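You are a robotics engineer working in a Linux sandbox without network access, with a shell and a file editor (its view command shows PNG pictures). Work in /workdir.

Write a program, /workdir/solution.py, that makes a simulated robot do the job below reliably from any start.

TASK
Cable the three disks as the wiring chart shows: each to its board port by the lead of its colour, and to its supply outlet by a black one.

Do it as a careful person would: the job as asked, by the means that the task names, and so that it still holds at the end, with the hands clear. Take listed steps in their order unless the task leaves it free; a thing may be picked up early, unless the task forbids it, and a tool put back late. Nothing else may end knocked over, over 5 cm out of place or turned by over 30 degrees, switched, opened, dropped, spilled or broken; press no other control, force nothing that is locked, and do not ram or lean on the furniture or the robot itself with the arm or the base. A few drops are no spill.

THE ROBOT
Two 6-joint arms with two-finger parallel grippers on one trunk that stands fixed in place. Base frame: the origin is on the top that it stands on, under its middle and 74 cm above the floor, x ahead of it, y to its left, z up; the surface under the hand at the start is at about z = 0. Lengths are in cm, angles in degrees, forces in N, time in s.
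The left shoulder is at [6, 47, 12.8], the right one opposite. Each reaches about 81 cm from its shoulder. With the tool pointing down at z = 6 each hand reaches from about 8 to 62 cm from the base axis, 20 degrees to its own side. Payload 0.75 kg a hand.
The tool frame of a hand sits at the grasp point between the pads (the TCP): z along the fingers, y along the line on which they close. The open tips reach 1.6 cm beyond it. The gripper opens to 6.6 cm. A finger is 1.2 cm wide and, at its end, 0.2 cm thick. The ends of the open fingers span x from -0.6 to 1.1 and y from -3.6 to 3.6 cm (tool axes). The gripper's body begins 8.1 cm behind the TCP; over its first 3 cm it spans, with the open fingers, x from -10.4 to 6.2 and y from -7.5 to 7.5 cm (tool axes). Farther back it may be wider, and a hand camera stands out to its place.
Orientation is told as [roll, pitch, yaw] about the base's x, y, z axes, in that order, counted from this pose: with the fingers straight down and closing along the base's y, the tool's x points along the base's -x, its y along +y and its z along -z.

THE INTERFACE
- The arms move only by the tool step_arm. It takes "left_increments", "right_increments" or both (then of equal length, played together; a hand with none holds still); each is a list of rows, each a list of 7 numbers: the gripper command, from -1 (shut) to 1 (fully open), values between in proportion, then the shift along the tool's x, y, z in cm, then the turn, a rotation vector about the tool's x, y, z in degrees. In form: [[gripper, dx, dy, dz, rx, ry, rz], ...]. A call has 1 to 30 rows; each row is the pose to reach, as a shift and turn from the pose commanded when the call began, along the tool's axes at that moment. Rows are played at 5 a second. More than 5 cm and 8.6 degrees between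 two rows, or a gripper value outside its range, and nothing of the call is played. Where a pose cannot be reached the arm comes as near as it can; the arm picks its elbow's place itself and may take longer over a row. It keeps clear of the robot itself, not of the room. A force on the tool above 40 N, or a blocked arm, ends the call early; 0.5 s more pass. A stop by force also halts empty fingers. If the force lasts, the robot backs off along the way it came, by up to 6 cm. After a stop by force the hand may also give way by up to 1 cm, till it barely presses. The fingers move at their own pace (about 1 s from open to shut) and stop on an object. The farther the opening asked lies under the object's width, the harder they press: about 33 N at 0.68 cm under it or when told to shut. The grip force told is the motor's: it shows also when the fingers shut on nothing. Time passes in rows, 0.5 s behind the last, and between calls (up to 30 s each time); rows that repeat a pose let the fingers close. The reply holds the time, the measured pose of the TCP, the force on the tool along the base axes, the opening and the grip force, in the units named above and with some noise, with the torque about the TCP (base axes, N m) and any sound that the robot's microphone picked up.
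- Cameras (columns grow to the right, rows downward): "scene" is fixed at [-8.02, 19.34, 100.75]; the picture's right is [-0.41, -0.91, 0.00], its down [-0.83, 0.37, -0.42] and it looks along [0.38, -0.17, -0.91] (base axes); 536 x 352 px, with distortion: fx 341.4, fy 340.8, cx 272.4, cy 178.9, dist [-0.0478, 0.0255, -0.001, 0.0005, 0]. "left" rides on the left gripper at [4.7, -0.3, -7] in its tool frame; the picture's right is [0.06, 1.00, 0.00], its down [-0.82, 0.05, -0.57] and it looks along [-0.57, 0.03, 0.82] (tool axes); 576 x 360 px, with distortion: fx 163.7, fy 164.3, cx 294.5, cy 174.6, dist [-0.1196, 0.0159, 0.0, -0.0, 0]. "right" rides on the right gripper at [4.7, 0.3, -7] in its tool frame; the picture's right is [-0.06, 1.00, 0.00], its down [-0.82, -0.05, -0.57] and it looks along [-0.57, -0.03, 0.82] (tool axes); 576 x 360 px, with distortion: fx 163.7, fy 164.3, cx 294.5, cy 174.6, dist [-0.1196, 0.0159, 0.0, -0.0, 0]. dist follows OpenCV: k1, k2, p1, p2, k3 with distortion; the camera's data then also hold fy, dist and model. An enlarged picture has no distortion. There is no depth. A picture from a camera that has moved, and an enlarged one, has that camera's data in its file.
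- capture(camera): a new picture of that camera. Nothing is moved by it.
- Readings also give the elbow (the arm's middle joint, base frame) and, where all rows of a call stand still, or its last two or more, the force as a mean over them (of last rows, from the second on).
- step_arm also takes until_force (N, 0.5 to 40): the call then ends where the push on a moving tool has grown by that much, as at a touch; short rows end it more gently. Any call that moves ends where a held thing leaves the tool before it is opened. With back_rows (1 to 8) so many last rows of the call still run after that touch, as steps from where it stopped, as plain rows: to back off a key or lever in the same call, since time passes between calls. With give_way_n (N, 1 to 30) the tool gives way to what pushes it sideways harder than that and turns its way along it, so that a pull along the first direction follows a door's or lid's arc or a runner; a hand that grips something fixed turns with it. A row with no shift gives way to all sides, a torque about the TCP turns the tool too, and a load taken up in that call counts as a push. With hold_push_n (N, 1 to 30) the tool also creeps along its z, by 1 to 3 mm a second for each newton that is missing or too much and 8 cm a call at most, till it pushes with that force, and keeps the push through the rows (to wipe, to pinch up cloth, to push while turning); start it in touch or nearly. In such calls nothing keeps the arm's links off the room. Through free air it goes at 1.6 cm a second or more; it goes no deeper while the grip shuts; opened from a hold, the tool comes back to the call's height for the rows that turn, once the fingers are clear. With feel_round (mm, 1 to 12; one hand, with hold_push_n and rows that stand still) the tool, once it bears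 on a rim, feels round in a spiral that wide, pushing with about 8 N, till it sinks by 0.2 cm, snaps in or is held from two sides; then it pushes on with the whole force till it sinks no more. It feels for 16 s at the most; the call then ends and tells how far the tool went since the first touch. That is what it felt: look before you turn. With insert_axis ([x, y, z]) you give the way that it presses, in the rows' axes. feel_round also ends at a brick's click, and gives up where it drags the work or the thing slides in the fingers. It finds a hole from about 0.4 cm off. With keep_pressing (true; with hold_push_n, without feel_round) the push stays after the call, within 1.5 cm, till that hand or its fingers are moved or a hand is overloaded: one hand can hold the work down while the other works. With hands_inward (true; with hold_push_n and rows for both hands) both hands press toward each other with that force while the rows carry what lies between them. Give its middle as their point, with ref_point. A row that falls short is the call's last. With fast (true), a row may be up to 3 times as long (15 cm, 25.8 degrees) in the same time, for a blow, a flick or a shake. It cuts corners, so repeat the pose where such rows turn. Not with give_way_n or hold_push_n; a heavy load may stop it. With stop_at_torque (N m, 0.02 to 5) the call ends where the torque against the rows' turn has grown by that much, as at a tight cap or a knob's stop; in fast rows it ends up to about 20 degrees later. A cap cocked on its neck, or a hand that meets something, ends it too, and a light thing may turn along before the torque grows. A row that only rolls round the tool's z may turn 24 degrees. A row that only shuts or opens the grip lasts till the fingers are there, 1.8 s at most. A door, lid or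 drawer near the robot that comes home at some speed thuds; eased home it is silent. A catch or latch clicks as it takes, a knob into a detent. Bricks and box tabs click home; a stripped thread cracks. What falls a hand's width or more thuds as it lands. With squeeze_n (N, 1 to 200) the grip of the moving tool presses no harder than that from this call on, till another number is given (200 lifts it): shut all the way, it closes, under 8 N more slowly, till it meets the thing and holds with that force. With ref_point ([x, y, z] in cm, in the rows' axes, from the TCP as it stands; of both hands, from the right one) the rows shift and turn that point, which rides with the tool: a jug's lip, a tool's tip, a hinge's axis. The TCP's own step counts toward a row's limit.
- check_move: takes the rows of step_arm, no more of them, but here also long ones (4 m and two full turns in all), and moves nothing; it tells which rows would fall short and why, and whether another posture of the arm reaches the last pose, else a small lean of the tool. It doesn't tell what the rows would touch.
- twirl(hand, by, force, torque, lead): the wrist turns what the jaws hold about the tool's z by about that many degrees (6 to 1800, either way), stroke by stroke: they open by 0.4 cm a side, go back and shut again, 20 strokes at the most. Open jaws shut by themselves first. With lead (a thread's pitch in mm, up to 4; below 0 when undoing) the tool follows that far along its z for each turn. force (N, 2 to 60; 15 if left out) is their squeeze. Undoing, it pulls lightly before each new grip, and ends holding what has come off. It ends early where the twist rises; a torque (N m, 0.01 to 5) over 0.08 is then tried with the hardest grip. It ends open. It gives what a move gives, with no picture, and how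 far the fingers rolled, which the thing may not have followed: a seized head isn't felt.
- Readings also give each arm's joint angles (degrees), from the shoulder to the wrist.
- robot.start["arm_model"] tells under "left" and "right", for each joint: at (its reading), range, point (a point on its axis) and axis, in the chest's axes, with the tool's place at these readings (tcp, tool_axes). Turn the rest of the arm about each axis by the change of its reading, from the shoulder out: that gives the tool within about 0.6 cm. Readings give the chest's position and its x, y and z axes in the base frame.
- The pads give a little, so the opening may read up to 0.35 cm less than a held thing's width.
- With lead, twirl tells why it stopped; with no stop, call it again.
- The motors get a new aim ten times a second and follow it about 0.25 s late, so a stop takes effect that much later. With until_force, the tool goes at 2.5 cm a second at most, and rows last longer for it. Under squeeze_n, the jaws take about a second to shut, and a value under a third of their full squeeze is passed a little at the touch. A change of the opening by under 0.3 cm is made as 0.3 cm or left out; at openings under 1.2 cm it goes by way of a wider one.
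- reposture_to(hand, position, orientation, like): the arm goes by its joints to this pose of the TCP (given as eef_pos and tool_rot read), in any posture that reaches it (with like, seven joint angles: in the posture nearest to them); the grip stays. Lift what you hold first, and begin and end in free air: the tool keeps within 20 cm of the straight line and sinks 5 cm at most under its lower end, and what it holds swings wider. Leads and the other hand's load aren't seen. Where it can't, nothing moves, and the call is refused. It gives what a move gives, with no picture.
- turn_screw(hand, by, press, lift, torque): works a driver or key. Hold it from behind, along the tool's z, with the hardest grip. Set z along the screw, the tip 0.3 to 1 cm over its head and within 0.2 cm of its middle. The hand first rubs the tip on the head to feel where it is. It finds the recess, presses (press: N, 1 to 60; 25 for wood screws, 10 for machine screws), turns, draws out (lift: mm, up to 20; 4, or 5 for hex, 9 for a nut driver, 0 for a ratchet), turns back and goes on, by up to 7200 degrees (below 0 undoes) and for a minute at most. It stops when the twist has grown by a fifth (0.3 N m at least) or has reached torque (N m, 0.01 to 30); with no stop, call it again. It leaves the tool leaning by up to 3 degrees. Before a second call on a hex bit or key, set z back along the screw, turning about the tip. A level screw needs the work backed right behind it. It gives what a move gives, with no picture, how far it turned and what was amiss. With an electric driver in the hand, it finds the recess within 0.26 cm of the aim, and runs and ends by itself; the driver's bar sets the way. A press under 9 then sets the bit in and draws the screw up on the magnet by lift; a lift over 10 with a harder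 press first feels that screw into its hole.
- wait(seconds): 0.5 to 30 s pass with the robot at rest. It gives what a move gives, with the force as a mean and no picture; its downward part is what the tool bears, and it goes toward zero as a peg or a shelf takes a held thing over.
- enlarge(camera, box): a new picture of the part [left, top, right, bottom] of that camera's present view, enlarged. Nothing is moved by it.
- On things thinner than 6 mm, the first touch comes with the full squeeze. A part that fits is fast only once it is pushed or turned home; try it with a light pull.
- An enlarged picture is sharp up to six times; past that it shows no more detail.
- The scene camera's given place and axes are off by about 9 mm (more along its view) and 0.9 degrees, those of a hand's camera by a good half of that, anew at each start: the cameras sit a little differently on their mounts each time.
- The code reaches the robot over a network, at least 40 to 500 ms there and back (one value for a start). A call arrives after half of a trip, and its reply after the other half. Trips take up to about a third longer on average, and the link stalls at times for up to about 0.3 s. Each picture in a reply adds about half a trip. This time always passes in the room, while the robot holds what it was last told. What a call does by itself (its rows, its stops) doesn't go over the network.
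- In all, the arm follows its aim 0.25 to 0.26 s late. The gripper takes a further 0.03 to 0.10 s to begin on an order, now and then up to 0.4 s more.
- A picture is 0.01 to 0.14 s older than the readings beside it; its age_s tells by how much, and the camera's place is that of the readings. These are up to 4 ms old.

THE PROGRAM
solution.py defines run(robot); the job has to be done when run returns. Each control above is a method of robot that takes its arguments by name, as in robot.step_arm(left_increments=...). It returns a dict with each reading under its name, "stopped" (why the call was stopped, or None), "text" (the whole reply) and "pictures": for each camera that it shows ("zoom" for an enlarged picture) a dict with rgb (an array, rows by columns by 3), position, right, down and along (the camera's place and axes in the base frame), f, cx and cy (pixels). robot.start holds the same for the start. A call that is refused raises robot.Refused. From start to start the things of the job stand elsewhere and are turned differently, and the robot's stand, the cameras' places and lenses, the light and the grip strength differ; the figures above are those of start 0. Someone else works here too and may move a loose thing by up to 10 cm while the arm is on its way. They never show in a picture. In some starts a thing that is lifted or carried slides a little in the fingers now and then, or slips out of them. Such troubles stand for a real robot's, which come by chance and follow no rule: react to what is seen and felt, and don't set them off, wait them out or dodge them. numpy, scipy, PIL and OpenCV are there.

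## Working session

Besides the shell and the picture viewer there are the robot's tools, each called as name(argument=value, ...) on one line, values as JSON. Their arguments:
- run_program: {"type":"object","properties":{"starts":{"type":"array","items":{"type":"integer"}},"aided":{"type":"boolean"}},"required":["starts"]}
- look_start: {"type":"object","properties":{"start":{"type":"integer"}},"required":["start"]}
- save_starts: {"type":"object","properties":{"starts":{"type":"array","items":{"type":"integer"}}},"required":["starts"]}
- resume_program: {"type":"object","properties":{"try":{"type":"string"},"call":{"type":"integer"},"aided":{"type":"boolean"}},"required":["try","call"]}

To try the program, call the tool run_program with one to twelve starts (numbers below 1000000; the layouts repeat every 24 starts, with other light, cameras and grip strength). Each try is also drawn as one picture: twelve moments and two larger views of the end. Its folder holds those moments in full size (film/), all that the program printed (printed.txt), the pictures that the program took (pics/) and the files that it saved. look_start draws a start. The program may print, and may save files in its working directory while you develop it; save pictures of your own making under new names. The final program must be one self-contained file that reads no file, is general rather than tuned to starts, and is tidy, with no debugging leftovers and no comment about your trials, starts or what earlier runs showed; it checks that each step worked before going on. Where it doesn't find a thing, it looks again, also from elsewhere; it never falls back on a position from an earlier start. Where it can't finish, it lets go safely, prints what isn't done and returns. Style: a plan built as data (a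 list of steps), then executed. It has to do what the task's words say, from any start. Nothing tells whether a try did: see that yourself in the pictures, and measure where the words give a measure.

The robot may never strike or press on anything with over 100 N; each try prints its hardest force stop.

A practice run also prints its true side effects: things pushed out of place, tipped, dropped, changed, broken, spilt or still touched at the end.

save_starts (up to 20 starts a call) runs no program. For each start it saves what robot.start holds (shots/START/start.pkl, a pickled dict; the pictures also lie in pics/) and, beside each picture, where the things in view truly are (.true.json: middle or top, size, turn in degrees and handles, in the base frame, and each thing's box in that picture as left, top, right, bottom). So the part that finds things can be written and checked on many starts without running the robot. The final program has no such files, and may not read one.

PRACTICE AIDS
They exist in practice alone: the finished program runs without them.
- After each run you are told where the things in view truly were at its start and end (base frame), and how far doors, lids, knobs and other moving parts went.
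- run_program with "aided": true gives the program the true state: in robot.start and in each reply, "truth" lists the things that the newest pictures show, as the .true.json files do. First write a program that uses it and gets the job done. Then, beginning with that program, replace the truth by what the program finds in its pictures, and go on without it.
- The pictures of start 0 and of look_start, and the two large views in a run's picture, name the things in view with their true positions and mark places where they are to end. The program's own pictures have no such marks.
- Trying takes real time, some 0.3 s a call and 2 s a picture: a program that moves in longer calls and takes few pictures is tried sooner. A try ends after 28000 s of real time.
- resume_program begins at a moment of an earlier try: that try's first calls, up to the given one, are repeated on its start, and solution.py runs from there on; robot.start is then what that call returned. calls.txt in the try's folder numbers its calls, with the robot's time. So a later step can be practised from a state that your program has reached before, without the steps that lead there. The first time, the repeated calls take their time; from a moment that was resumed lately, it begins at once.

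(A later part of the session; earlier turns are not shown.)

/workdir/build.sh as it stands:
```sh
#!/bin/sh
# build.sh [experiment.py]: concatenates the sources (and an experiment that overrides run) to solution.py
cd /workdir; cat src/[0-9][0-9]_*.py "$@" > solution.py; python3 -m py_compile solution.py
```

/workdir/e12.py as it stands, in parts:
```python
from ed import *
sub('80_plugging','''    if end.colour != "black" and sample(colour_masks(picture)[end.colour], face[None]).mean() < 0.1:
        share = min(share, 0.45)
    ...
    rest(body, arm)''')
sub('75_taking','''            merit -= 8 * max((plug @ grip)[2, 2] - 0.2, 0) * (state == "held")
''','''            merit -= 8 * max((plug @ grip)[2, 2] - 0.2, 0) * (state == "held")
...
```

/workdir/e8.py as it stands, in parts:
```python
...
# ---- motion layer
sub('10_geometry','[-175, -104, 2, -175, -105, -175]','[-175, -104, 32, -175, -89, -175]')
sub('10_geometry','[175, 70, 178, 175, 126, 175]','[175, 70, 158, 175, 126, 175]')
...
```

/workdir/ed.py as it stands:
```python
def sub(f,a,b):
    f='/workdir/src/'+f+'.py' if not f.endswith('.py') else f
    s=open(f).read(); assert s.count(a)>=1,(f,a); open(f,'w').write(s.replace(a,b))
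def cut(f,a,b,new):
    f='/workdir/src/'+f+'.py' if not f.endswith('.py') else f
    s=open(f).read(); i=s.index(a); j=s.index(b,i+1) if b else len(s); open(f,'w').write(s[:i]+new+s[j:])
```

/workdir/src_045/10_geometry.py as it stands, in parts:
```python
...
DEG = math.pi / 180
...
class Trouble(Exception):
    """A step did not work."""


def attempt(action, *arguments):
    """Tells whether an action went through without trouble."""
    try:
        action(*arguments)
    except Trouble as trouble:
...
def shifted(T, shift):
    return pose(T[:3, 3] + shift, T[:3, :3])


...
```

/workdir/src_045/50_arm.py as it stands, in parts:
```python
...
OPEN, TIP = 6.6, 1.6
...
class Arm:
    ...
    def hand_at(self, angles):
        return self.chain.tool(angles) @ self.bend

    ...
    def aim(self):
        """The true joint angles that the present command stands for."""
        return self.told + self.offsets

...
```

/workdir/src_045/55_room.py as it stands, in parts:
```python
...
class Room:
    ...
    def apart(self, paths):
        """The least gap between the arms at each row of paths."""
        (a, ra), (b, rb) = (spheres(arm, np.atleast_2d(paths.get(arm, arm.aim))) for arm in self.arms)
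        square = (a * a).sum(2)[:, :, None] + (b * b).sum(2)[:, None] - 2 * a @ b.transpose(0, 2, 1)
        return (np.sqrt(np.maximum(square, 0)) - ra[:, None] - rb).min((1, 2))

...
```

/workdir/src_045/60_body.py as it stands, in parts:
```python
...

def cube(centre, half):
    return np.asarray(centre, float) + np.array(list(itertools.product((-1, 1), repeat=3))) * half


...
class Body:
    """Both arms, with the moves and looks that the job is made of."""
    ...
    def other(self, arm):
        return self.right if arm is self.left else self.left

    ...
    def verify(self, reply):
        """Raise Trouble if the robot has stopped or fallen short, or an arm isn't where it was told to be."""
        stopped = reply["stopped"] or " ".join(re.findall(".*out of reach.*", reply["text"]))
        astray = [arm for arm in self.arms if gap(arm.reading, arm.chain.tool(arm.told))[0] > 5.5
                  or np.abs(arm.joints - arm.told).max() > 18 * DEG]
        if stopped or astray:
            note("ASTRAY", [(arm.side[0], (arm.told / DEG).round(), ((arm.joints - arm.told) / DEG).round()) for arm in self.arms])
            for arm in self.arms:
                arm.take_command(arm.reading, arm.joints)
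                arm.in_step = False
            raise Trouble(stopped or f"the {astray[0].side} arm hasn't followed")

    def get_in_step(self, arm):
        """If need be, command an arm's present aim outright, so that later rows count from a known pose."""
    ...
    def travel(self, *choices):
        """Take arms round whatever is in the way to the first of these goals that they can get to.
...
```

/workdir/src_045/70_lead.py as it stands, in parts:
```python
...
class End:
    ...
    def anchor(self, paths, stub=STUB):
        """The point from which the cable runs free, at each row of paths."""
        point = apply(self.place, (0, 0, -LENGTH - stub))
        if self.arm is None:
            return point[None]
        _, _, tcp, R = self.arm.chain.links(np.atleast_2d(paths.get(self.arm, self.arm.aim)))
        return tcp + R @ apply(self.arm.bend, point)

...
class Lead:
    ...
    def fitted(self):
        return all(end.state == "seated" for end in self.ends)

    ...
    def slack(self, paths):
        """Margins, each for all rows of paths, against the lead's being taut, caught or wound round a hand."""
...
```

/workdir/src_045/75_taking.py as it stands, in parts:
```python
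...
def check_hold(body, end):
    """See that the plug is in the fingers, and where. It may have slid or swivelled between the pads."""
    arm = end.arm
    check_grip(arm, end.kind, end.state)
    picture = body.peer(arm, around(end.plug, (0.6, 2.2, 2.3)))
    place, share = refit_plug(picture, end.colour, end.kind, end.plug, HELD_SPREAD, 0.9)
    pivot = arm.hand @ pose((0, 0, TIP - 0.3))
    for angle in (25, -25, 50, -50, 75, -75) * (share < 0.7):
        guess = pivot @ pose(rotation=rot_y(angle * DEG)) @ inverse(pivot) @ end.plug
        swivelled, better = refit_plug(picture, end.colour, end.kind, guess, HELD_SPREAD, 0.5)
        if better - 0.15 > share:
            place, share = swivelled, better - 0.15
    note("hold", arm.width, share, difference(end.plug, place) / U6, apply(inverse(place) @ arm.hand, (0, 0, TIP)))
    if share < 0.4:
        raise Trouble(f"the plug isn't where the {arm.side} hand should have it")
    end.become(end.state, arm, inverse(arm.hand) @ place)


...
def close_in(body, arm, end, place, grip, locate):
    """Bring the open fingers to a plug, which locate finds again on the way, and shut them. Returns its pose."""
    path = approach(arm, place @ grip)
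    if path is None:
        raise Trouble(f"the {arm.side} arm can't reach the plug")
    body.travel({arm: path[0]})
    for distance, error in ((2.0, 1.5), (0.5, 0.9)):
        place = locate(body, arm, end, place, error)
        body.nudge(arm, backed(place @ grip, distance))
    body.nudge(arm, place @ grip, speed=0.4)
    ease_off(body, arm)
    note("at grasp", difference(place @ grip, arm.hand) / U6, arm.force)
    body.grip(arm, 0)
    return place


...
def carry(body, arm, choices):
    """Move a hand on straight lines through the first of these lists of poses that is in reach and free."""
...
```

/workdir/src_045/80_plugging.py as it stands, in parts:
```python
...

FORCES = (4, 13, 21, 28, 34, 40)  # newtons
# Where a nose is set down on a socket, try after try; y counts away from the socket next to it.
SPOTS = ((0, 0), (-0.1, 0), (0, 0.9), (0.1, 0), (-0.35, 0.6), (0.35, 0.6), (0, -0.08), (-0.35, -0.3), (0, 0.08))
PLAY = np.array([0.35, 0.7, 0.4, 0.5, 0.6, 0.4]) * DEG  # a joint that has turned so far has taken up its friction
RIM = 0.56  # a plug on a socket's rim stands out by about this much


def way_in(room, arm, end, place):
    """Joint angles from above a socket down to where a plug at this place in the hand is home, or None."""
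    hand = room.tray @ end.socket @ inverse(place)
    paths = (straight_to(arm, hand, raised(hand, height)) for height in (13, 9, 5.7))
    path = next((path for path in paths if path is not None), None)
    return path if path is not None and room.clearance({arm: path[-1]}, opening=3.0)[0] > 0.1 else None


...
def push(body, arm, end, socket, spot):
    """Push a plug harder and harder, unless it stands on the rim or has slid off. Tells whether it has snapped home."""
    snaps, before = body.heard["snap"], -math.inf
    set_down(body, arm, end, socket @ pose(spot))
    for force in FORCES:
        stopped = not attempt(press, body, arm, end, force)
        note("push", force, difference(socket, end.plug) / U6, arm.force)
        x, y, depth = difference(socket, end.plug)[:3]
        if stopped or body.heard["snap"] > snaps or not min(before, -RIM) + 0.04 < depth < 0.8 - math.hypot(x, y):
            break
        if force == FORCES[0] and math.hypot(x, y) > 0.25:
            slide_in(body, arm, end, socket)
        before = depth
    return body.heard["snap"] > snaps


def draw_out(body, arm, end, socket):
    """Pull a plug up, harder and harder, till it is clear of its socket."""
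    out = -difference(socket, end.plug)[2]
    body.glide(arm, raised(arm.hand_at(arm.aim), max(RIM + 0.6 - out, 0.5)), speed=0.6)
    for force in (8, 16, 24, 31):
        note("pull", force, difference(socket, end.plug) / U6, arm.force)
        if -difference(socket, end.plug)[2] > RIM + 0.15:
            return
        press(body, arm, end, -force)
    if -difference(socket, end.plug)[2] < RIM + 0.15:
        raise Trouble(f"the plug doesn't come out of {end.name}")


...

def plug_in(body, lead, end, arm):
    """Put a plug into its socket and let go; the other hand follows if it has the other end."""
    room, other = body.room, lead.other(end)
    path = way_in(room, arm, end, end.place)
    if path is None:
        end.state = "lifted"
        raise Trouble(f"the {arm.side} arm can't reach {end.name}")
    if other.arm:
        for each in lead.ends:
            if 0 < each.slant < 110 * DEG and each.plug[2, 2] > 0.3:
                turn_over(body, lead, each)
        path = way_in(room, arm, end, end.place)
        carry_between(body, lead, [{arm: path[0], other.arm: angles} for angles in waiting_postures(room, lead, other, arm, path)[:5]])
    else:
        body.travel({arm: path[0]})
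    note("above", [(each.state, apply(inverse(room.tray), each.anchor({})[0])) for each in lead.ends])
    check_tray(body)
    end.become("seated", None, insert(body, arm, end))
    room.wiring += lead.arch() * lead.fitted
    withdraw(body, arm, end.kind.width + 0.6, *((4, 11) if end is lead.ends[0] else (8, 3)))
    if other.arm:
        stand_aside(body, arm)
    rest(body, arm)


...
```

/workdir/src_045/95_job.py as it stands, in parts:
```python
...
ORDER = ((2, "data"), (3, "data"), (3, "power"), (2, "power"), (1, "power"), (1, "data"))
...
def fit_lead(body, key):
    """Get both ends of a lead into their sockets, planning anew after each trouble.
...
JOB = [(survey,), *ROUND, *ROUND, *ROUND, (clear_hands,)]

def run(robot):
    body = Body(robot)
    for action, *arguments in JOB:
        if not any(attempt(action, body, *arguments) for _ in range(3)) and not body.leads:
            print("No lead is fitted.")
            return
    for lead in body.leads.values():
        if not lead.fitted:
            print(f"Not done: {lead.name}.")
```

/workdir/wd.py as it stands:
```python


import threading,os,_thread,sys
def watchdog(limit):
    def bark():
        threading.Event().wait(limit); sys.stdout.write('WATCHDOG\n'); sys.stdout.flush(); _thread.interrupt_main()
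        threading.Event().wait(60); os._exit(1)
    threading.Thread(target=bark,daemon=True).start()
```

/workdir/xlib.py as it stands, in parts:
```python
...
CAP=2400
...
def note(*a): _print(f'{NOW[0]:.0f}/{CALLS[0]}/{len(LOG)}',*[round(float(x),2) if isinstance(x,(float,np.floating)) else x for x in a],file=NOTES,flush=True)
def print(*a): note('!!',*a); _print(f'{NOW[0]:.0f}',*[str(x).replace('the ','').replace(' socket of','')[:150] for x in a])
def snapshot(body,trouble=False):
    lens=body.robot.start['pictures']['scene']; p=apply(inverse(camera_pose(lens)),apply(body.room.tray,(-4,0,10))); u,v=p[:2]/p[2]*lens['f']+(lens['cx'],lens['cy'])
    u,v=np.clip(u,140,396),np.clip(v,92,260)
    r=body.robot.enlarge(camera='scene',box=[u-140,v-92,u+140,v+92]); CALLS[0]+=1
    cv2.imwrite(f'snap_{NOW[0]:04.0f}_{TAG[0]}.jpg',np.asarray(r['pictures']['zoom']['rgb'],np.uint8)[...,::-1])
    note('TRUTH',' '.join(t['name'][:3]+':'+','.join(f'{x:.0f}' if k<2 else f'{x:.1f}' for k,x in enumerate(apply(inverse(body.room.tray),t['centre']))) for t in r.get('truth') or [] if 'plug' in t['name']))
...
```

```bash
cd /workdir; cat src/65_survey.py; cat sim.py
```

```text
# ---------------------------------------------------------------- getting to know the place

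FINGER_BOX = [186, 66, 402, 201]
REST = np.array([12, -22, 105, 0, 88, 12]) * DEG


def rest(body, *arms):
    body.travel({arm: REST + arm.offsets for arm in arms})


def outward(arm):
    """The azimuth from the middle of the table to the arm's own side."""
    return -arm.chain.sign * 90 * DEG


def watch(body, arm, target, azimuth, pitch, distance, turns=(0, -20, 20, -45, 45, -75, 75)):
    """Bring the camera to about this view of a target. Tells whether there is such a view."""
    hands = (arm.watching(target, azimuth + turn * DEG, pitch + tilt * DEG, distance * stretch)
             for stretch in (1, 1.2, 0.85, 1.45) for tilt in (0, -12, 12, -25, 25) for turn in turns)
    angles = body.free_posture(arm, hands, 1.0)
    if angles is not None:
        body.travel({arm: angles})
    return angles is not None


def sight_tray(body, arm, picture):
    """Find the tray in a picture and use that to correct the arm's model. Tells whether it did."""
    room, share = body.room, 0.0
    if any(sighting[0] is arm for sighting in body.sightings):
        tray, share = refit_tray(picture, room.tray, 1.0, 2 * DEG)
    if share < 0.55:
        tray, share = find_tray(picture, picture.on_level(picture.size / 2, 4)[:2])
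    if share < 0.55:
        return False
    body.sightings.append((arm, arm.reading, arm.joints, inverse(picture.camera) @ tray))
    room.tray = calibrate(body.arms, body.sightings, tray if room.tray is None else room.tray)
    return True


def tray_points(tray):
    return apply(tray, cube((0, 0, 6), (12, 17, 6)))


def locate_tray(body):
    """Look for the tray from above, in one place after another."""
    for arm, x, y in ((body.right, 28, -8), (body.left, 28, 4), (body.right, 28, -24), (body.left, 28, 18),
                      (body.right, 16, -14), (body.left, 16, 8), (body.right, 40, -14)):
        if watch(body, arm, (x, y, 0), 0, 0, 40):
            if sight_tray(body, arm, body.look(arm, cube((x, y, 0), (13, 34, 0)))):
                return
            rest(body, arm)
    raise Trouble("the tray is nowhere to be seen")


def check_tray(body):
    """See with the scene camera that the tray hasn't been moved; if it has, take up its new place.

    The first sighting tells how that camera sits on its mount."""
    room, corners = body.room, tray_points(body.room.tray)
    picture = body.overlook(apply(room.tray, cube((0, 0, 4), (20, 25, 4))))
    seen, share = find_tray(picture, room.tray[:2, 3])
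    if share > 0.65 and body.scene is None:
        body.scene = room.tray @ inverse(seen) @ picture.camera
    elif share > 0.65:
        move = pose((*apply(seen, (0, 0, 4))[:2], room.tray[2, 3]), rot_z(yaw_of(seen))) @ inverse(room.tray)
        note("tray", share, np.linalg.norm(apply(move, corners) - corners, axis=1).max())
        if np.linalg.norm(apply(move, corners) - corners, axis=1).max() > 1.2:
            room.tray = move @ room.tray
            for end in body.seated():
                end.place = move @ end.place
            raise Trouble("the tray has been moved")


def learn_arm(body, arm):
    """Look at the tray and at the fingers in several postures, and correct the arm's model by that."""
    side, fingers, seen = -arm.chain.sign, [], 0
    rest(body, body.other(arm))
    for target, azimuth, pitch, distance in (
            ((-3, 0, 3), -20 * side, 12, 32), ((-2, 2 * side, 4), -55 * side, 28, 28), ((0, 1 * side, 4), 90 * side, -32, 32),
            ((1, 4 * side, 5), -8 * side, 42, 25), ((-2, 0, 4), 50 * side, -10, 30)):
        tray = body.room.tray
        if watch(body, arm, apply(tray, target), yaw_of(tray) + azimuth * DEG, pitch * DEG, distance):
            seen += sight_tray(body, arm, body.look(arm, tray_points(tray)))
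            fingers.append(body.peer(arm, box=FINGER_BOX))
    if seen < 2:
        raise Trouble(f"the {arm.side} camera doesn't find the tray")
    arm.find_mount(fingers)
    body.room.tray = calibrate(body.arms, body.sightings, body.room.tray)


def study_chart(body):
    """Find the chart behind the tray and return the wiring that it shows."""
    room = body.room
    for arm, y, azimuth, pitch, distance in ((body.right, -5, 5, 48, 40), (body.left, 0, -10, 48, 40),
                                             (body.right, -12, 0, 60, 34), (body.left, 6, -20, 60, 34),
                                             (body.right, 4, 20, 36, 34), (body.left, -8, -30, 36, 34)):
        rest(body, body.other(arm))
        card = (room.tray @ pose((21, y, 0)) if room.chart is None else room.chart) @ CARD
        if watch(body, arm, apply(card, (0, -14, 0)), yaw_of(room.tray) + azimuth * DEG, pitch * DEG, distance):
            picture = body.look(arm, apply(card, cube((0, -14, 0), (30 if room.chart is None else 21, 13, 0))))
            chart = find_chart(picture, yaw_of(room.tray))
            if chart is not None:
                room.chart, wiring = chart, read_chart(picture, chart)
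                if wiring:
                    return wiring
    raise Trouble("the wiring chart can't be read")


def scan(body, arm, colour, centre, turn):
    """Look at a part of the table and note the plugs that lie there, and handles.

    A handle is a point of a cable or a plug, with its azimuth and an opening that takes it."""
    if not watch(body, arm, centre, outward(arm) + turn * DEG, -12 * DEG, 36):
        return
    picture = body.look(arm, cube(centre, (16, 13, 0)))

    def free(point):
        sight = np.linspace(point, picture.camera[:3, 3], 30)
        return point[0] > TABLE_EDGE and body.room.distances(sight, True).min() > 0

    body.handles += [(*cable, 2.6) for cable in cables_on_table(picture, colour, centre, (40, 34), free)]
    for plug in plugs_on_table(picture, colour, centre, (40, 34), free):
        body.handles.append((middle_of(plug.place), math.atan2(plug.place[1, 2], plug.place[0, 2]), plug.kind.width + 2.4))
        same = [old for old in body.plugs if np.linalg.norm(middle_of(old.place) - middle_of(plug.place)) < 1.5]
        if plug.score > max([0.42] + [old.score for old in same]):
            body.plugs = [old for old in body.plugs if not any(old is other for other in same)] + [plug]


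def scan_table(body, colour, turn):
    """Look round the tray till both plugs of a lead of this colour are found; after a trouble, on that whole side."""
    body.plugs, body.handles = [], []
    for arm in body.arms if colour != "black" else body.arms[::-1]:
        rest(body, body.other(arm))
        for x, y in ((-2, 28), (-18, 14), (22, 25)):
            scan(body, arm, colour, apply(body.room.tray, (x, -arm.chain.sign * y, 0)) * (1, 1, 0), turn)
            if len(body.plugs) > 1 and {plug.kind for plug in body.plugs} == set(kinds_of(colour)) and not body.room.doubt:
                return
        if len(body.plugs) > 1:
            return


import dev
from dev import *
import traceback
G=dev.__dict__; G['wrap']=lambda a,p=0:a; G['note']=lambda *a:None; G['snapshot']=lambda *a:None; G['U6']=np.ones(6); rng=np.random.default_rng(1)
class Pic:
    e={}
    def __init__(s,c): s.camera=c
ROWS=[0]; SING=[0]
def play(self,paths,hold=0,strain=None):
    ROWS[0]+=len(next(iter(paths.values()))); SING[0]+=np.any([np.abs(np.array(r)[:,4])<STRAIGHT_WRIST for r in paths.values()],axis=0).sum()
    for arm,rows in paths.items():
        arm.told=arm.joints=rows[-1]-arm.offsets; arm.reading=arm.command=arm.chain.tool(arm.told)
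        if arm.opening>0: arm.width=arm.opening
def grip(self,arm,opening,**o): arm.opening=opening; arm.width=opening or 1.48
Body.play=play; Body.grip=grip; Body.wait=lambda s,t:None; Body.look=Body.peer=lambda s,arm,*a,**k:Pic(arm.hand@arm.mount); Body.get_in_step=lambda s,a:setattr(a,"in_step",True); G["check_tray"]=lambda *a:0; G['check_grip']=lambda *a:None
G['check_hold']=lambda b,e:None
G['refit_plug']=lambda p,c,k,g,s,e:(g,0.9)
HID={}
def hanging(pics,colour,kind,guess,reach):
    end=[e for e in BODY.room.lead.ends if e.state=='hanging'][0]; holder=BODY.room.lead.other(end).arm; key=id(end.place)
    if key not in HID: HID[key]=(end.place,inverse(holder.hand)@pose(rng.normal(0,1.5,3))@end.place@motion(np.r_[0,0,0,rng.normal(0,8,2)*DEG,rng.normal(0,20)*DEG]))
    return 0.7,holder.hand@HID[key][1]
G['hanging_plug']=hanging
G['sight_socket']=lambda body,arm,end,plug: body.room.tray@end.socket
G['push']=lambda b,a,e,s,spot:set_down(b,a,e,s) or True
G['standing_out']=lambda *a:0.0
_way=Room.way
def way(self,goals):
    t=time.time(); r=_way(self,goals)
    if DBG and (r is None or time.time()-t>3):
        paths={a:np.linspace(a.aim,q,9) for a,q in goals.items()}
        print('   way',r is not None,round(time.time()-t,1),[(a.side,(a.aim/DEG).round(),(q/DEG).round()) for a,q in goals.items()]); print(self.margins(paths).round(1))
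    return r
Room.way=way; DBG=len(sys.argv)>2 and sys.argv[2]=='d'
def layout(n):
    f='layouts.pkl'; D=pickle.load(open(f,'rb')) if glob.glob(f) else {}
    return D[n]
def simulate(n,order=ORDER,verbose=False):
    global BODY
    tray,chart,plugs=layout(n); body=BODY=Body(FakeRobot(n)); room=body.room; room.tray,room.chart=tray,chart
    body.plugs=[Sighting(s,c,{'data':DATA,'wide':WIDE,'thick':THICK}[k],T,0) for s,c,k,T in plugs]
    PL=list(body.plugs)
    for arm in body.arms: play(body,{arm:REST[None]})
    leads=leads_for(room,{1:('red',1,1),2:('yellow',2,2),3:('blue',3,3)}); t0=time.time(); ROWS[0]=SING[0]=0; out=[]
    for k in order:
        lead=room.lead=leads[k]; body.plugs=[p for p in PL if p.colour==lead.colour]; s=f'{lead.colour[:3]}{k[0]}:'
        try:
            for step in plan_lead(body,lead):
                s+=f' {step.action.__name__[:4]}-{step.arm.side[0]}{lead.ends.index(step.end)}'; t=time.time()
                if step.action is pick: near=sorted((o for o in PL if o.colour==lead.colour),key=lambda o:gap(o.place,step.details[0].place)[0])[:2]; PL=[o for o in PL if not any(o is k for k in near)]
                step.action(body,lead,step.end,step.arm,*step.details)
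                if time.time()-t>4: s+=f'[{time.time()-t:.0f}s]'
        except Trouble as e:
            s+=f' !!{e} @'+'/'.join(f.name for f in traceback.extract_tb(e.__traceback__)[1:])
            for arm in body.arms: arm.opening=OPEN; arm.load=np.zeros(3); play(body,{arm:REST[None]})
        out.append(s)
    print(n,tray[:2,3],f'{time.time()-t0:.0f}s rows',ROWS[0],'singular',SING[0]); print('   '+'\n   '.join(s for s in out if verbose or '!!' in s or '[' in s))
if __name__=='__main__':
    for n in eval(sys.argv[1]): simulate(n,verbose=len(sys.argv)>2)
```

```bash
cd /workdir; for d in runs/03[5-9]_* runs/04*; do s=$(grep -oh "limit at [0-9]* N" $d/printed.txt 2>/dev/null | head -5 | awk '{printf "%s ",$3}'); [ -n "$s" ] && echo "$d $s"; done; cat t79.py | head -70
```

```text
runs/036_start12 44 45 
runs/036_start5 56 
runs/037_start124 40 
runs/037_start131 49 
runs/037_start135 40 40 
runs/040_start242 40 40 
runs/040_start245 53 
runs/040_start250 51 56 51 
runs/040_start261 50 40 51 50 
runs/044_start365 40 
runs/044_start366 40 40 40 
runs/044_start371 40 
runs/044_start372 43 48 
runs/044_start381 40 
runs/045_start481 108 127 99 97 115 
runs/045_start484 40 48 40 50 48 
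runs/045_start487 40 
runs/045_start488 40 40 
import glob,re,collections
import numpy as np
A=[]
for run in sorted(glob.glob('runs/04[045]_start*')+glob.glob('runs/037_start*')):
    cur=None;name=''
    for l in open(run+'/notes.txt'):
        if 'PLUG_IN' in l: name=' '.join(l.split()[2:-4]).replace('the ','').replace(' socket of','')
        if ' spot ' in l: cur=dict(run=run[5:],name=name,spot=l.split('spot')[1].strip(),d={},ok=False); A.append(cur)
        if cur and 'heard: snap' in l: cur['ok']=True
        if cur and ' push ' in l: cur['d'][int(l.split()[2])]=float(re.findall(r'\[([^\]]*)\]',l)[0].split()[2])
ok=[a for a in A if a['ok']]; print(len(A),len(ok))
for f in (4,13,21,28): print(f,np.sort([a['d'][f] for a in ok if f in a['d']])[:10])
for a in A:
    if a['d'].get(13,0)<-0.7 and '484' not in a['run']: print(a['run'][-3:],a['name'],a['spot'],list(a['d'].values()),a['ok'])
print(collections.Counter((a['spot'],a['ok']) for a in A if '484' not in a['run']))
```

```bash
cd /workdir; cat > e13.py <<'EOF'
from ed import *
sub('10_geometry','''    """A step did not work."""

''','''    """A step did not work."""


class Jam(Exception):
    """An arm is stuck, and to go on would do harm."""

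''')
sub('60_body','''                arm.in_step = False
            raise Trouble(stopped or''','''                arm.in_step = False
            if any(float(force) > JAM_FORCE for force in re.findall(r"limit at ([\\d.]+) N", stopped)):
                raise Jam(stopped)
            raise Trouble(stopped or''')
sub('60_body','''def cube(centre, half):''','''JAM_FORCE = 72  # newtons


def cube(centre, half):''')
sub('75_taking','''    for angle in (25, -25, 50, -50, 75, -75) * (share < 0.7):''','''    for angle in (25, -25, 50, -50, 75, -75) * (share < (0.5 if end.state == "pinched" else 0.7)):''')
sub('80_plugging','''FORCES = (4, 13, 21, 28, 34, 40)  # newtons
''','''# Pushes in newtons, each with the most that a plug on its way home still stands out after it.
PUSHES = ((4, 2.0), (13, 0.9), (21, 0.62), (28, 0.52), (34, 0.5), (40, 0.5))
''')
sub('80_plugging','''RIM = 0.56  # a plug on a socket's rim stands out by about this much
''','''RIM = 0.56  # a plug on a socket's rim stands out by about this much
# Ways over a seated plug for the other one: along the tray's depth, toward the hand's side, and upward.
WAYS_OVER = (((0, 12, 16), (-9, 10, 15)), ((0, 14, 14), (-9, 12, 13)), ((0, 15, 12), (-8, 14, 11)))
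''')
sub('80_plugging','''    for force in FORCES:
''','''    for force, most in PUSHES:
''')
sub('80_plugging','''not min(before, -RIM) + 0.04 < depth <''','''not max(min(before, -RIM) + 0.04, -most) < depth <''')
sub('80_plugging','''        if force == FORCES[0] and''','''        if before == -math.inf and''')
sub('80_plugging','''"""Push a plug harder and harder, unless it stands on the rim or has slid off. Tells whether it has snapped home."""''',
 '''"""Push a plug harder and harder, unless it stands on the rim or on a cable or has slid off. Tells whether it has snapped home."""''')
sub('80_plugging','''def plug_in(body, lead, end, arm):''','''def lift_over(body, lead, end):
    """Bring a plug that waits low beside the seated one forward on high, so that its cable doesn't catch behind other plugs."""
    hand, R = end.arm.hand_at(end.arm.aim), body.room.tray[:3, :3]
    offset = (end.anchor({}) - lead.other(end).anchor({}))[0] @ R
    if end is lead.ends[1] and offset[0] > -4 and offset[2] < 10:
        done = carry(body, end.arm, ([shifted(hand, R @ ((x, math.copysign(y, offset[1]), z) - offset)) for x, y, z in way] for way in WAYS_OVER))
        note("over", offset, done, (end.anchor({}) - lead.other(end).anchor({}))[0] @ R, lead.slack({end.arm: end.arm.aim[None]})[:, 0], body.room.apart({}))
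        snapshot(body)


def plug_in(body, lead, end, arm):''')
sub('80_plugging','''    else:
        body.travel({arm: path[0]})
    note("above"''','''    else:
        lift_over(body, lead, end)
        body.travel({arm: path[0]})
    note("above"''')
cut('95_job','def run(robot):',None,'''def run(robot):
    body = Body(robot)
    try:
        for action, *arguments in JOB:
            if not any(attempt(action, body, *arguments) for _ in range(3)) and not body.leads:
                break
    except Jam as jam:
        print(f"An arm is stuck: {jam}")
        for arm in body.arms:
            with contextlib.suppress(Jam):
                attempt(body.grip, arm, OPEN)
    for name in [lead.name for lead in body.leads.values() if not lead.fitted] if body.leads else ["any of the leads"]:
        print(f"Not done: {name}.")
''')
EOF
python3 e13.py; sed -n 1,22p src/10_geometry.py; cat dev.py | head -20
```

```text
"""Cable three disks to their board ports and supply outlets, as the wiring chart shows.

Lengths are in cm, angles in radians unless a name or a comment says otherwise.
Poses are 4 x 4 matrices.
"""
import collections
import copy
import itertools
import math
import re

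import cv2
import numpy as np
from scipy import ndimage
from scipy.optimize import least_squares
from scipy.spatial.transform import Rotation

DEG = math.pi / 180
UP = np.array([0.0, 0.0, 1.0])


class Trouble(Exception):
import glob,pickle,json,sys,time
exec(''.join(open(f).read() for f in sorted(glob.glob('/workdir/src/[0-9][0-9]_*.py'))))
from mont import mont
np.set_printoptions(precision=2,suppress=True,linewidth=200)
def campose(c): return pose(c['position'],Rotation.from_matrix(np.array([c['right'],c['down'],c['along']]).T).as_matrix())
def readpose(o,side): return pose(o[side+'_eef_pos'],Rotation.from_euler('xyz',o[side+'_tool_rot'],degrees=True).as_matrix()@np.diag([-1.,1,-1]))
def loadpic(f):
    c=json.load(open(f[:-4]+'.json')); c['rgb']=cv2.imread(f)[...,::-1].copy(); return Picture(c,campose(c))
def overlay(pic,items,k=1.0,gamma=0.6):
    im=cv2.resize(((pic.rgb[...,::-1]/255.)**gamma*255).astype(np.uint8),None,fx=k,fy=k,interpolation=cv2.INTER_CUBIC)
    for j,(shape,place) in enumerate(items):
        for u,v in ((shape.marks(pic,place,3)[1]+0.5)*k-0.5).round().astype(int): im[v,u]=[(255,0,255),(255,255,0),(0,255,0)][j%3]
    return im
class FakeRobot:
    def __init__(s,n): s.start=pickle.load(open(f'/workdir/shots/{n%24}/start.pkl','rb'))
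def load_survey(d,n):
    o=pickle.load(open(d+'/survey.pkl','rb')); body=Body(FakeRobot(n)); body.room.tray=o['tray']; pics=[]
    for a in body.arms:
        m=o['arms'][a.side]; a.offsets,a.bend,a.mount,a.given_mount=m['offsets'],m['bend'],m['mount'],m['given']
    for e in o['log']:
```

```bash
cd /workdir; cat > e14.py <<'EOF'
from ed import *
sub('10_geometry','import collections\n','import collections\nimport contextlib\n')
cut('95_job','def run(robot):',None,'''def run(robot):
    body = Body(robot)
    try:
        for action, *arguments in JOB:
            if not any(attempt(action, body, *arguments) for _ in range(3)) and not body.leads:
                break
    except Jam as jam:
        print(f"An arm is stuck: {jam}")
        for arm in body.arms:
            with contextlib.suppress(Jam):
                attempt(body.grip, arm, OPEN)
    if not body.leads:
        print("Not done: no lead is fitted.")
    for lead in body.leads.values():
        if not lead.fitted:
            print(f"Not done: {lead.name}.")
''')
sub('80_plugging','''        draw_out(body, arm, end, socket)
    raise Trouble(f"the plug doesn't go into''','''        draw_out(body, arm, end, socket)
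        if end.slant > end.best_slant + 10 * DEG and way_in(body.room, arm, end, end.place) is None:
            end.state = "lifted"
            break
    raise Trouble(f"the plug doesn't go into''')
EOF
python3 e14.py; cat > x15.py <<'EOF'


def trials(body):
    for key in ORDER[:2]:
        fit_lead(body,key); print(key,body.leads[key].fitted)
    raise Enough
JOB=[(survey,),(trials,)]; CAP=720
EOF
export OMP_NUM_THREADS=1; sed -i "s/G\['note'\]=lambda \*a:None/G['note']=lambda *a:a[0]=='over' and print('     ',*a)/" sim.py; (timeout 100 python3 sim.py "(4,)" v > s1.txt 2>&1 &  timeout 100 python3 sim.py "(1,)" v > s2.txt 2>&1; wait); cat s1.txt s2.txt
```

```text
      over [ 4. 18.  8.] True [-9. 10. 15.] [ 9.    0.85 13.15  5.85] [45.84]
      over [ 1. 18.  8.] True [-9. 10. 15.] [ 9.    0.85 13.15  5.85] [35.47]
4 [36.78  0.38] 19s rows 3458 singular 24
   yel2: pick-l1 take-r0 plug-r0 plug-l1
   blu3: pick-l1 take-r0 plug-r0 plug-l1
   bla3: pick-r1 hand-l1 take-r0 plug-r0 hand-r1 plug-r1
   bla2: pick-r1 take-l0 !!the left arm can't get at the hanging plug @take/find_in_reach
   bla1: pick-r1 take-l0 plug-l0 plug-r1
   red1: pick-l1 hand-r1 take-l0 plug-l0 hand-l1 plug-l1
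      over [ 1. 18.  8.] True [-9. 10. 15.] [ 9.    0.85 13.15  5.85] [38.99]
      over [ 1. 18.  8.] True [-9. 10. 15.] [ 9.    0.85 13.15  5.85] [28.62]
      over [  4. -18.   8.] True [ -9. -10.  15.] [ 9.    0.85 13.15  5.65] [33.16]
1 [31.16 -6.34] 21s rows 3239 singular 31
   yel2: pick-l1 take-r0 plug-r0 plug-l1
   blu3: pick-l1 take-r0 plug-r0 plug-l1
   bla3: pick-r1 hand-l1 take-r0 plug-r0 hand-r1 plug-r1
   bla2: pick-r1 hand-l1 take-r0 plug-r0 hand-r1 plug-r1
   bla1: pick-r1 take-l0 plug-l0 plug-r1
   red1: pick-l0 take-r1 plug-l0 plug-r1
```

```bash
cd /workdir; ./build.sh wd.py xlib.py x15.py
```

```text
(no output)
```

run_program(starts=[484,481,482,500,363,498], aided=true)

```text
start 484: the program ran to its end; ended at 480 s after 208 calls; force stops 0; side effects: none; picture: runs/046_start484/film.png
truly, at the start (base frame, cm): red data lead middle [21.3, 17.5, 0.2]; red data plug middle [18.1, 8.6, 0.4], turned 85.0 degrees; red data plug middle [22.8, 8.1, 0.4], turned 85.0 degrees; black power lead middle [18.0, -24.4, 0.3]; black power plug middle [13.1, -16.3, 0.4], turned -73.0 degrees; black power plug middle [17.7, -14.9, 0.6], turned -73.0 degrees; yellow data lead middle [31.2, 34.0, 0.2]; yellow data plug middle [28.3, 24.9, 0.4], turned 93.0 degrees; yellow data plug middle [32.9, 26.1, 0.4], turned 73.0 degrees; black power lead middle [30.5, -33.7, 0.3]; black power plug middle [30.4, -24.1, 0.4], turned -104.0 degrees; black power plug middle [35.1, -25.3, 0.6], turned -104.0 degrees; blue data lead middle [48.8, 31.4, 0.2]; blue data plug middle [45.1, 22.7, 0.4], turned 82.0 degrees; blue data plug middle [49.8, 22.0, 0.4], turned 82.0 degrees; black power lead middle [45.8, -30.7, 0.3]
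truly, at the end (base frame, cm): red data lead middle [21.3, 17.5, 0.2]; red data plug middle [18.1, 8.6, 0.4], turned 85.0 degrees; red data plug middle [22.8, 8.1, 0.4], turned 85.0 degrees; black power lead middle [18.0, -24.4, 0.3]; black power plug middle [13.1, -16.3, 0.4], turned -73.0 degrees; black power plug middle [17.7, -14.9, 0.6], turned -73.0 degrees; yellow data lead middle [39.2, 4.1, 11.4]; yellow data plug middle [45.6, 2.5, 12.8], turned 180.0 degrees; yellow data plug middle [36.8, 8.9, 3.5], turned 0.0 degrees; black power lead middle [30.5, -33.7, 0.3]; black power plug middle [30.4, -24.1, 0.4], turned -104.0 degrees; black power plug middle [35.1, -25.3, 0.6], turned -104.0 degrees; blue data lead middle [43.2, 0.3, 13.1]; blue data plug middle [36.8, 4.4, 3.4], turned -2.0 degrees; blue data plug middle [45.5, -8.0, 12.8], turned 180.0 degrees; black power lead middle [45.8, -30.7, 0.3]
291 (2, 'data') True
480 (3, 'data') True
480 ENOUGH
480 END t=480 real=575 cpu=19 {'snap': 4}

start 481: the program ran to its end; ended at 444 s after 210 calls; force stops 0; side effects: none; picture: runs/046_start481/film.png
truly, at the start (base frame, cm): red data lead middle [25.0, 29.5, 0.2]; red data plug middle [24.0, 21.3, 0.4], turned 113.0 degrees; red data plug middle [28.8, 21.1, 0.4], turned 89.0 degrees; black power lead middle [23.6, -38.5, 0.3]; black power plug middle [17.2, -31.5, 0.4], turned -62.0 degrees; black power plug middle [21.4, -29.2, 0.6], turned -62.0 degrees; yellow data lead middle [33.7, 28.6, 0.3]; yellow data plug middle [33.8, 19.2, 0.4], turned 101.0 degrees; yellow data plug middle [38.4, 20.6, 0.4], turned 84.0 degrees; black power lead middle [32.4, -36.9, 0.3]; black power plug middle [30.0, -27.6, 0.4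], turned -90.0 degrees; black power plug middle [34.8, -27.8, 0.6], turned -92.0 degrees; blue data lead middle [39.3, 23.2, 0.2]; blue data plug middle [38.7, 13.7, 0.4], turned 100.0 degrees; blue data plug middle [43.4, 14.6, 0.4], turned 101.0 degrees; black power lead middle [40.3, -41.8, 0.3]
truly, at the end (base frame, cm): red data lead middle [24.9, 29.5, 0.2]; red data plug middle [24.0, 21.3, 0.4], turned 115.0 degrees; red data plug middle [28.5, 20.9, 0.4], turned 101.0 degrees; black power lead middle [23.6, -38.5, 0.3]; black power plug middle [17.2, -31.5, 0.4], turned -62.0 degrees; black power plug middle [21.4, -29.2, 0.6], turned -62.0 degrees; yellow data lead middle [37.8, 1.8, 12.7]; yellow data plug middle [31.6, 1.9, 3.5], turned -2.0 degrees; yellow data plug middle [40.3, -4.7, 12.8], turned 179.0 degrees; black power lead middle [32.4, -36.9, 0.3]; black power plug middle [30.0, -27.6, 0.4], turned -90.0 degrees; black power plug middle [34.8, -27.8, 0.6], turned -92.0 degrees; blue data lead middle [34.7, -8.0, 15.7]; blue data plug middle [40.0, -15.2, 12.8], turned 178.0 degrees; blue data plug middle [31.4, -2.6, 3.4], turned -3.0 degrees; black power lead middle [40.3, -41.8, 0.3]
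268 (2, 'data') True
444 (3, 'data') True
444 ENOUGH
444 END t=444 real=549 cpu=19 {'snap': 4}

start 482: the program ran to its end; ended at 423 s after 206 calls; force stops 0; side effects: none; picture: runs/046_start482/film.png
truly, at the start (base frame, cm): red data lead middle [13.5, 26.8, 0.2]; red data plug middle [15.9, 17.6, 0.4], turned 119.0 degrees; red data plug middle [20.1, 19.9, 0.4], turned 119.0 degrees; black power lead middle [24.0, -39.3, 0.3]; black power plug middle [18.9, -31.3, 0.4], turned -70.0 degrees; black power plug middle [23.4, -29.7, 0.6], turned -71.0 degrees; yellow data lead middle [35.1, 26.4, 0.2]; yellow data plug middle [32.0, 17.3, 0.4], turned 86.0 degrees; yellow data plug middle [36.8, 17.0, 0.4], turned 86.0 degrees; black power lead middle [31.7, -37.3, 0.3]; black power plug middle [31.4, -27.7, 0.4], turned -102.0 degrees; black power plug middle [36.1, -29.0, 0.6], turned -104.0 degrees; blue data lead middle [44.7, 27.7, 0.2]; blue data plug middle [40.4, 19.2, 0.4], turned 78.0 degrees; blue data plug middle [45.1, 18.2, 0.4], turned 78.0 degrees; black power lead middle [49.7, -39.3, 0.3]
truly, at the end (base frame, cm): red data lead middle [13.5, 26.8, 0.2]; red data plug middle [15.9, 17.6, 0.4], turned 119.0 degrees; red data plug middle [20.1, 19.9, 0.4], turned 119.0 degrees; black power lead middle [24.0, -39.3, 0.3]; black power plug middle [18.9, -31.3, 0.4], turned -70.0 degrees; black power plug middle [23.4, -29.7, 0.6], turned -71.0 degrees; yellow data lead middle [32.3, 0.6, 14.2]; yellow data plug middle [37.0, -4.5, 12.8], turned -6.0 degrees; yellow data plug middle [28.7, 2.7, 3.5], turned 175.0 degrees; black power lead middle [31.7, -37.3, 0.3]; black power plug middle [31.4, -27.7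, 0.4], turned -102.0 degrees; black power plug middle [36.1, -29.0, 0.6], turned -104.0 degrees; blue data lead middle [33.4, -6.1, 14.6]; blue data plug middle [28.4, -1.7, 3.4], turned -7.0 degrees; blue data plug middle [35.9, -15.0, 12.8], turned 174.0 degrees; black power lead middle [49.7, -39.3, 0.3]
258 (2, 'data') True
423 (3, 'data') True
423 ENOUGH
423 END t=423 real=531 cpu=17 {'snap': 4}

start 500: the program ran to its end; ended at 480 s after 228 calls; force stops 0; side effects: none; picture: runs/046_start500/film.png
truly, at the start (base frame, cm): red data lead middle [19.7, 30.5, 0.2]; red data plug middle [17.6, 21.2, 0.4], turned 92.0 degrees; red data plug middle [22.4, 21.4, 0.4], turned 92.0 degrees; black power lead middle [2.6, -26.2, 0.3]; black power plug middle [7.5, -18.0, 0.6], turned -106.0 degrees; yellow data lead middle [28.7, 30.6, 0.2]; yellow data plug middle [26.4, 21.4, 0.4], turned 90.0 degrees; yellow data plug middle [31.2, 21.4, 0.4], turned 90.0 degrees; black power lead middle [25.3, -33.8, 0.3]; black power plug middle [24.7, -24.3, 0.4], turned -101.0 degrees; black power plug middle [29.4, -25.2, 0.6], turned -101.0 degrees; blue data lead middle [40.2, 30.8, 0.2]; blue data plug middle [35.2, 22.6, 0.4], turned 73.0 degrees; blue data plug middle [39.8, 21.2, 0.4], turned 73.0 degrees; black power lead middle [34.7, -32.3, 0.3]; black power plug middle [35.6, -22.8, 0.4], turned -110.0 degrees
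truly, at the end (base frame, cm): red data lead middle [19.7, 30.5, 0.2]; red data plug middle [17.6, 21.2, 0.4], turned 92.0 degrees; red data plug middle [22.4, 21.4, 0.4], turned 92.0 degrees; black power lead middle [2.6, -26.2, 0.3]; black power plug middle [2.9, -16.7, 0.4], turned -106.0 degrees; black power plug middle [7.5, -18.0, 0.6], turned -106.0 degrees; yellow data lead middle [28.4, 0.5, 12.0]; yellow data plug middle [33.6, -0.8, 12.8], turned -2.0 degrees; yellow data plug middle [25.0, 6.0, 3.6], turned 179.0 degrees; black power lead middle [25.3, -33.8, 0.3]; black power plug middle [24.7, -24.3, 0.4], turned -101.0 degrees; black power plug middle [29.4, -25.2, 0.6], turned -101.0 degrees; blue data lead middle [31.2, -2.9, 13.0]; blue data plug middle [24.8, 1.5, 3.4], turned -3.0 degrees; blue data plug middle [33.3, -11.2, 12.8], turned 178.0 degrees; black power lead middle [34.7, -32.3, 0.3]
291 (2, 'data') True
480 (3, 'data') True
480 ENOUGH
480 END t=480 real=599 cpu=27 {'snap': 4}

start 363: the program ran to its end; ended at 569 s after 224 calls; force stops 0; side effects: none; picture: runs/046_start363/film.png
truly, at the start (base frame, cm): red data lead middle [17.9, 26.1, 0.2]; red data plug middle [17.3, 16.6, 0.4], turned 101.0 degrees; red data plug middle [22.0, 17.5, 0.4], turned 101.0 degrees; black power lead middle [17.2, -26.4, 0.3]; black power plug middle [12.6, -18.0, 0.4], turned -76.0 degrees; black power plug middle [17.3, -16.9, 0.6], turned -76.0 degrees; yellow data lead middle [35.6, 22.7, 0.2]; yellow data plug middle [32.1, 14.1, 0.4], turned 84.0 degrees; yellow data plug middle [36.8, 13.1, 0.4], turned 75.0 degrees; black power lead middle [33.0, -37.0, 0.3]; black power plug middle [31.2, -27.6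, 0.4], turned -94.0 degrees; black power plug middle [36.0, -27.9, 0.6], turned -94.0 degrees; blue data lead middle [40.9, 27.7, 0.2]; blue data plug middle [38.6, 18.4, 0.4], turned 91.0 degrees; blue data plug middle [43.4, 18.5, 0.4], turned 91.0 degrees; black power lead middle [44.2, -42.3, 0.3]
truly, at the end (base frame, cm): red data lead middle [17.9, 26.1, 0.2]; red data plug middle [17.3, 16.6, 0.4], turned 101.0 degrees; red data plug middle [22.0, 17.5, 0.4], turned 101.0 degrees; black power lead middle [17.2, -26.4, 0.3]; black power plug middle [12.6, -18.0, 0.4], turned -76.0 degrees; black power plug middle [17.3, -16.9, 0.6], turned -76.0 degrees; yellow data lead middle [38.8, 0.4, 12.9]; yellow data plug middle [32.8, 0.9, 3.4], turned -2.0 degrees; yellow data plug middle [41.4, -5.9, 12.8], turned 179.0 degrees; black power lead middle [33.0, -37.0, 0.3]; black power plug middle [31.2, -27.6, 0.4], turned -94.0 degrees; black power plug middle [36.0, -27.9, 0.6], turned -94.0 degrees; blue data lead middle [37.8, -7.6, 14.6]; blue data plug middle [32.6, -3.6, 3.4], turned -3.0 degrees; blue data plug middle [40.9, -16.3, 12.8], turned 178.0 degrees; black power lead middle [44.2, -42.3, 0.3]
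333 (2, 'data') True
569 (3, 'data') True
569 ENOUGH
569 END t=569 real=660 cpu=21 {'snap': 4}

start 498: the program ran to its end; ended at 445 s after 207 calls; force stops 0; side effects: none; picture: runs/046_start498/film.png
truly, at the start (base frame, cm): red data lead middle [13.2, 21.4, 0.2]; red data plug middle [9.0, 12.8, 0.4], turned 79.0 degrees; red data plug middle [13.7, 11.9, 0.4], turned 79.0 degrees; black power lead middle [6.5, -28.5, 0.3]; black power plug middle [8.9, -19.2, 0.4], turned -119.0 degrees; black power plug middle [13.1, -21.6, 0.6], turned -119.0 degrees; yellow data lead middle [31.7, 28.3, 0.2]; yellow data plug middle [29.8, 18.7, 0.4], turned 95.0 degrees; yellow data plug middle [34.4, 20.2, 0.4], turned 84.0 degrees; black power lead middle [27.4, -37.4, 0.3]; black power plug middle [29.5, -28.1, 0.4], turned -117.0 degrees; black power plug middle [33.7, -30.3, 0.6], turned -117.0 degrees; blue data lead middle [43.1, 26.7, 0.2]; blue data plug middle [40.0, 17.7, 0.4], turned 85.0 degrees; blue data plug middle [44.7, 17.3, 0.4], turned 85.0 degrees; black power lead middle [46.5, -37.9, 0.3]
truly, at the end (base frame, cm): red data lead middle [13.2, 21.4, 0.2]; red data plug middle [9.0, 12.8, 0.4], turned 79.0 degrees; red data plug middle [13.7, 11.9, 0.4], turned 79.0 degrees; black power lead middle [6.5, -28.5, 0.3]; black power plug middle [8.9, -19.2, 0.4], turned -119.0 degrees; black power plug middle [13.1, -21.6, 0.6], turned -119.0 degrees; yellow data lead middle [37.7, 1.1, 15.8]; yellow data plug middle [42.9, -3.3, 12.9], turned -178.0 degrees; yellow data plug middle [33.8, 2.8, 3.4], turned 2.0 degrees; black power lead middle [27.4, -37.4, 0.3]; black power plug middle [29.5, -28.1, 0.4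], turned -117.0 degrees; black power plug middle [33.7, -30.3, 0.6], turned -117.0 degrees; blue data lead middle [39.5, -5.3, 14.4]; blue data plug middle [33.9, -1.6, 3.4], turned 1.0 degrees; blue data plug middle [43.2, -13.8, 12.8], turned -178.0 degrees; black power lead middle [46.5, -37.9, 0.3]
271 (2, 'data') True
445 (3, 'data') True
445 ENOUGH
445 END t=445 real=549 cpu=17 {'snap': 4}
```

```bash
cd /workdir; for s in 484 481 482 500 363 498; do echo == $s; grep -A4 " over " runs/046_start$s/notes.txt | grep -E " over | hold " | cut -c1-150; done; cat > t80.py <<'EOF'
import glob,cv2,numpy as np
rows=[]
for s in (484,481,482,500,363,498):
    f=sorted(glob.glob(f'runs/046_start{s}/snap_*'))[-3:]
    rows.append(np.hstack([cv2.resize(cv2.imread(x),(440,290)) for x in f]))
cv2.imwrite('v/a.png',np.vstack(rows))
EOF
python3 t80.py
```

```text
== 484
250/108/33 over [ 4.02 18.08  7.8 ] True [-9. 10. 15.] [ 9.    0.85 13.15  5.97] [46.2]
261/113/34 hold 1.48 0.98 [ 0.11  0.02  0.11 -0.01  2.89  0.82] [ 0.01 -0.02 -2.26]
444/191/46 over [ 1.01 18.12  7.83] True [-9. 10. 15.] [ 9.    0.85 13.15  5.93] [35.78]
455/196/47 hold 1.48 0.95 [ 0.29  0.03 -0.07 -0.8   8.05 -0.35] [ 0.03  0.   -2.17]
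== 481
230/106/33 over [ 4.02 18.01  7.78] True [-9. 10. 15.] [ 9.    0.85 13.15  6.07] [38.94]
242/112/34 hold 1.48 0.99 [-0.    0.01 -0.    0.05  0.1   0.77] [ 0.04 -0.01 -2.12]
410/191/47 over [ 1.03 18.05  7.8 ] True [-9. 10. 15.] [ 9.    0.85 13.15  6.18] [28.58]
417/196/48 hold 1.48 1.0 [-0.    0.02  0.   -0.47 -0.2  -0.36] [ 0.03 -0.   -2.04]
== 482
227/106/33 over [  0.97 -18.05   3.88] True [ -9. -10.  15.] [ 9.    0.85 13.15  5.65] [43.16]
234/111/34 hold 1.49 1.0 [ 0.05 -0.01 -0.03  0.84 -0.44  0.57] [-0.58 -0.01 -2.07]
392/188/46 over [ 3.99 18.03  7.89] True [-9. 10. 15.] [ 9.    0.85 13.15  6.08] [29.67]
400/193/47 hold 1.49 1.0 [ 0.12  0.02  0.02 -0.88  2.39 -0.38] [ 0.1   0.01 -2.18]
== 500
246/119/37 over [  0.97 -18.07   7.9 ] True [ -9. -10.  15.] [ 9.    0.85 13.15  5.02] [43.79]
259/125/38 hold 1.49 0.84 [ 0.2  -0.02 -0.03  0.53  2.52 -1.33] [-0.53  0.02 -1.77]
449/211/53 over [ 0.9  18.05  7.75] True [-9. 10. 15.] [ 9.    0.85 13.15  6.  ] [32.86]
456/216/54 hold 1.49 0.97 [ 0.27  0.01 -0.05 -0.59  6.4  -0.22] [-0.04 -0.   -2.08]
== 363
287/114/36 over [ 1.02 18.01  7.84] True [-9. 10. 15.] [ 9.    0.85 13.15  5.97] [38.19]
299/119/37 hold 1.48 0.99 [0.15 0.01 0.03 0.   3.73 0.99] [ 0.04 -0.02 -2.22]
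520/204/51 over [ 1.   18.11  3.83] False [ 1.   18.11  3.83] [ 9.    2.46 11.54 12.86] [36.87]
539/210/52 hold 1.48 1.0 [-0.02  0.02  0.01 -0.68 -0.52 -0.37] [ 0.06  0.   -2.02]
== 498
230/105/33 over [ 3.92 18.2   7.92] True [-9. 10. 15.] [ 9.    0.85 13.15  6.03] [39.72]
242/111/34 hold 1.48 1.0 [-0.02 -0.02  0.01  0.78  0.04  0.89] [ 0.13 -0.02 -2.11]
415/190/46 over [ 3.96 18.22  7.95] True [-9. 10. 15.] [ 9.    0.85 13.15  5.99] [29.22]
423/195/47 hold 1.48 1.0 [-0.01  0.03  0.01 -1.07 -0.45 -0.48] [-0.02  0.   -2.22]
```

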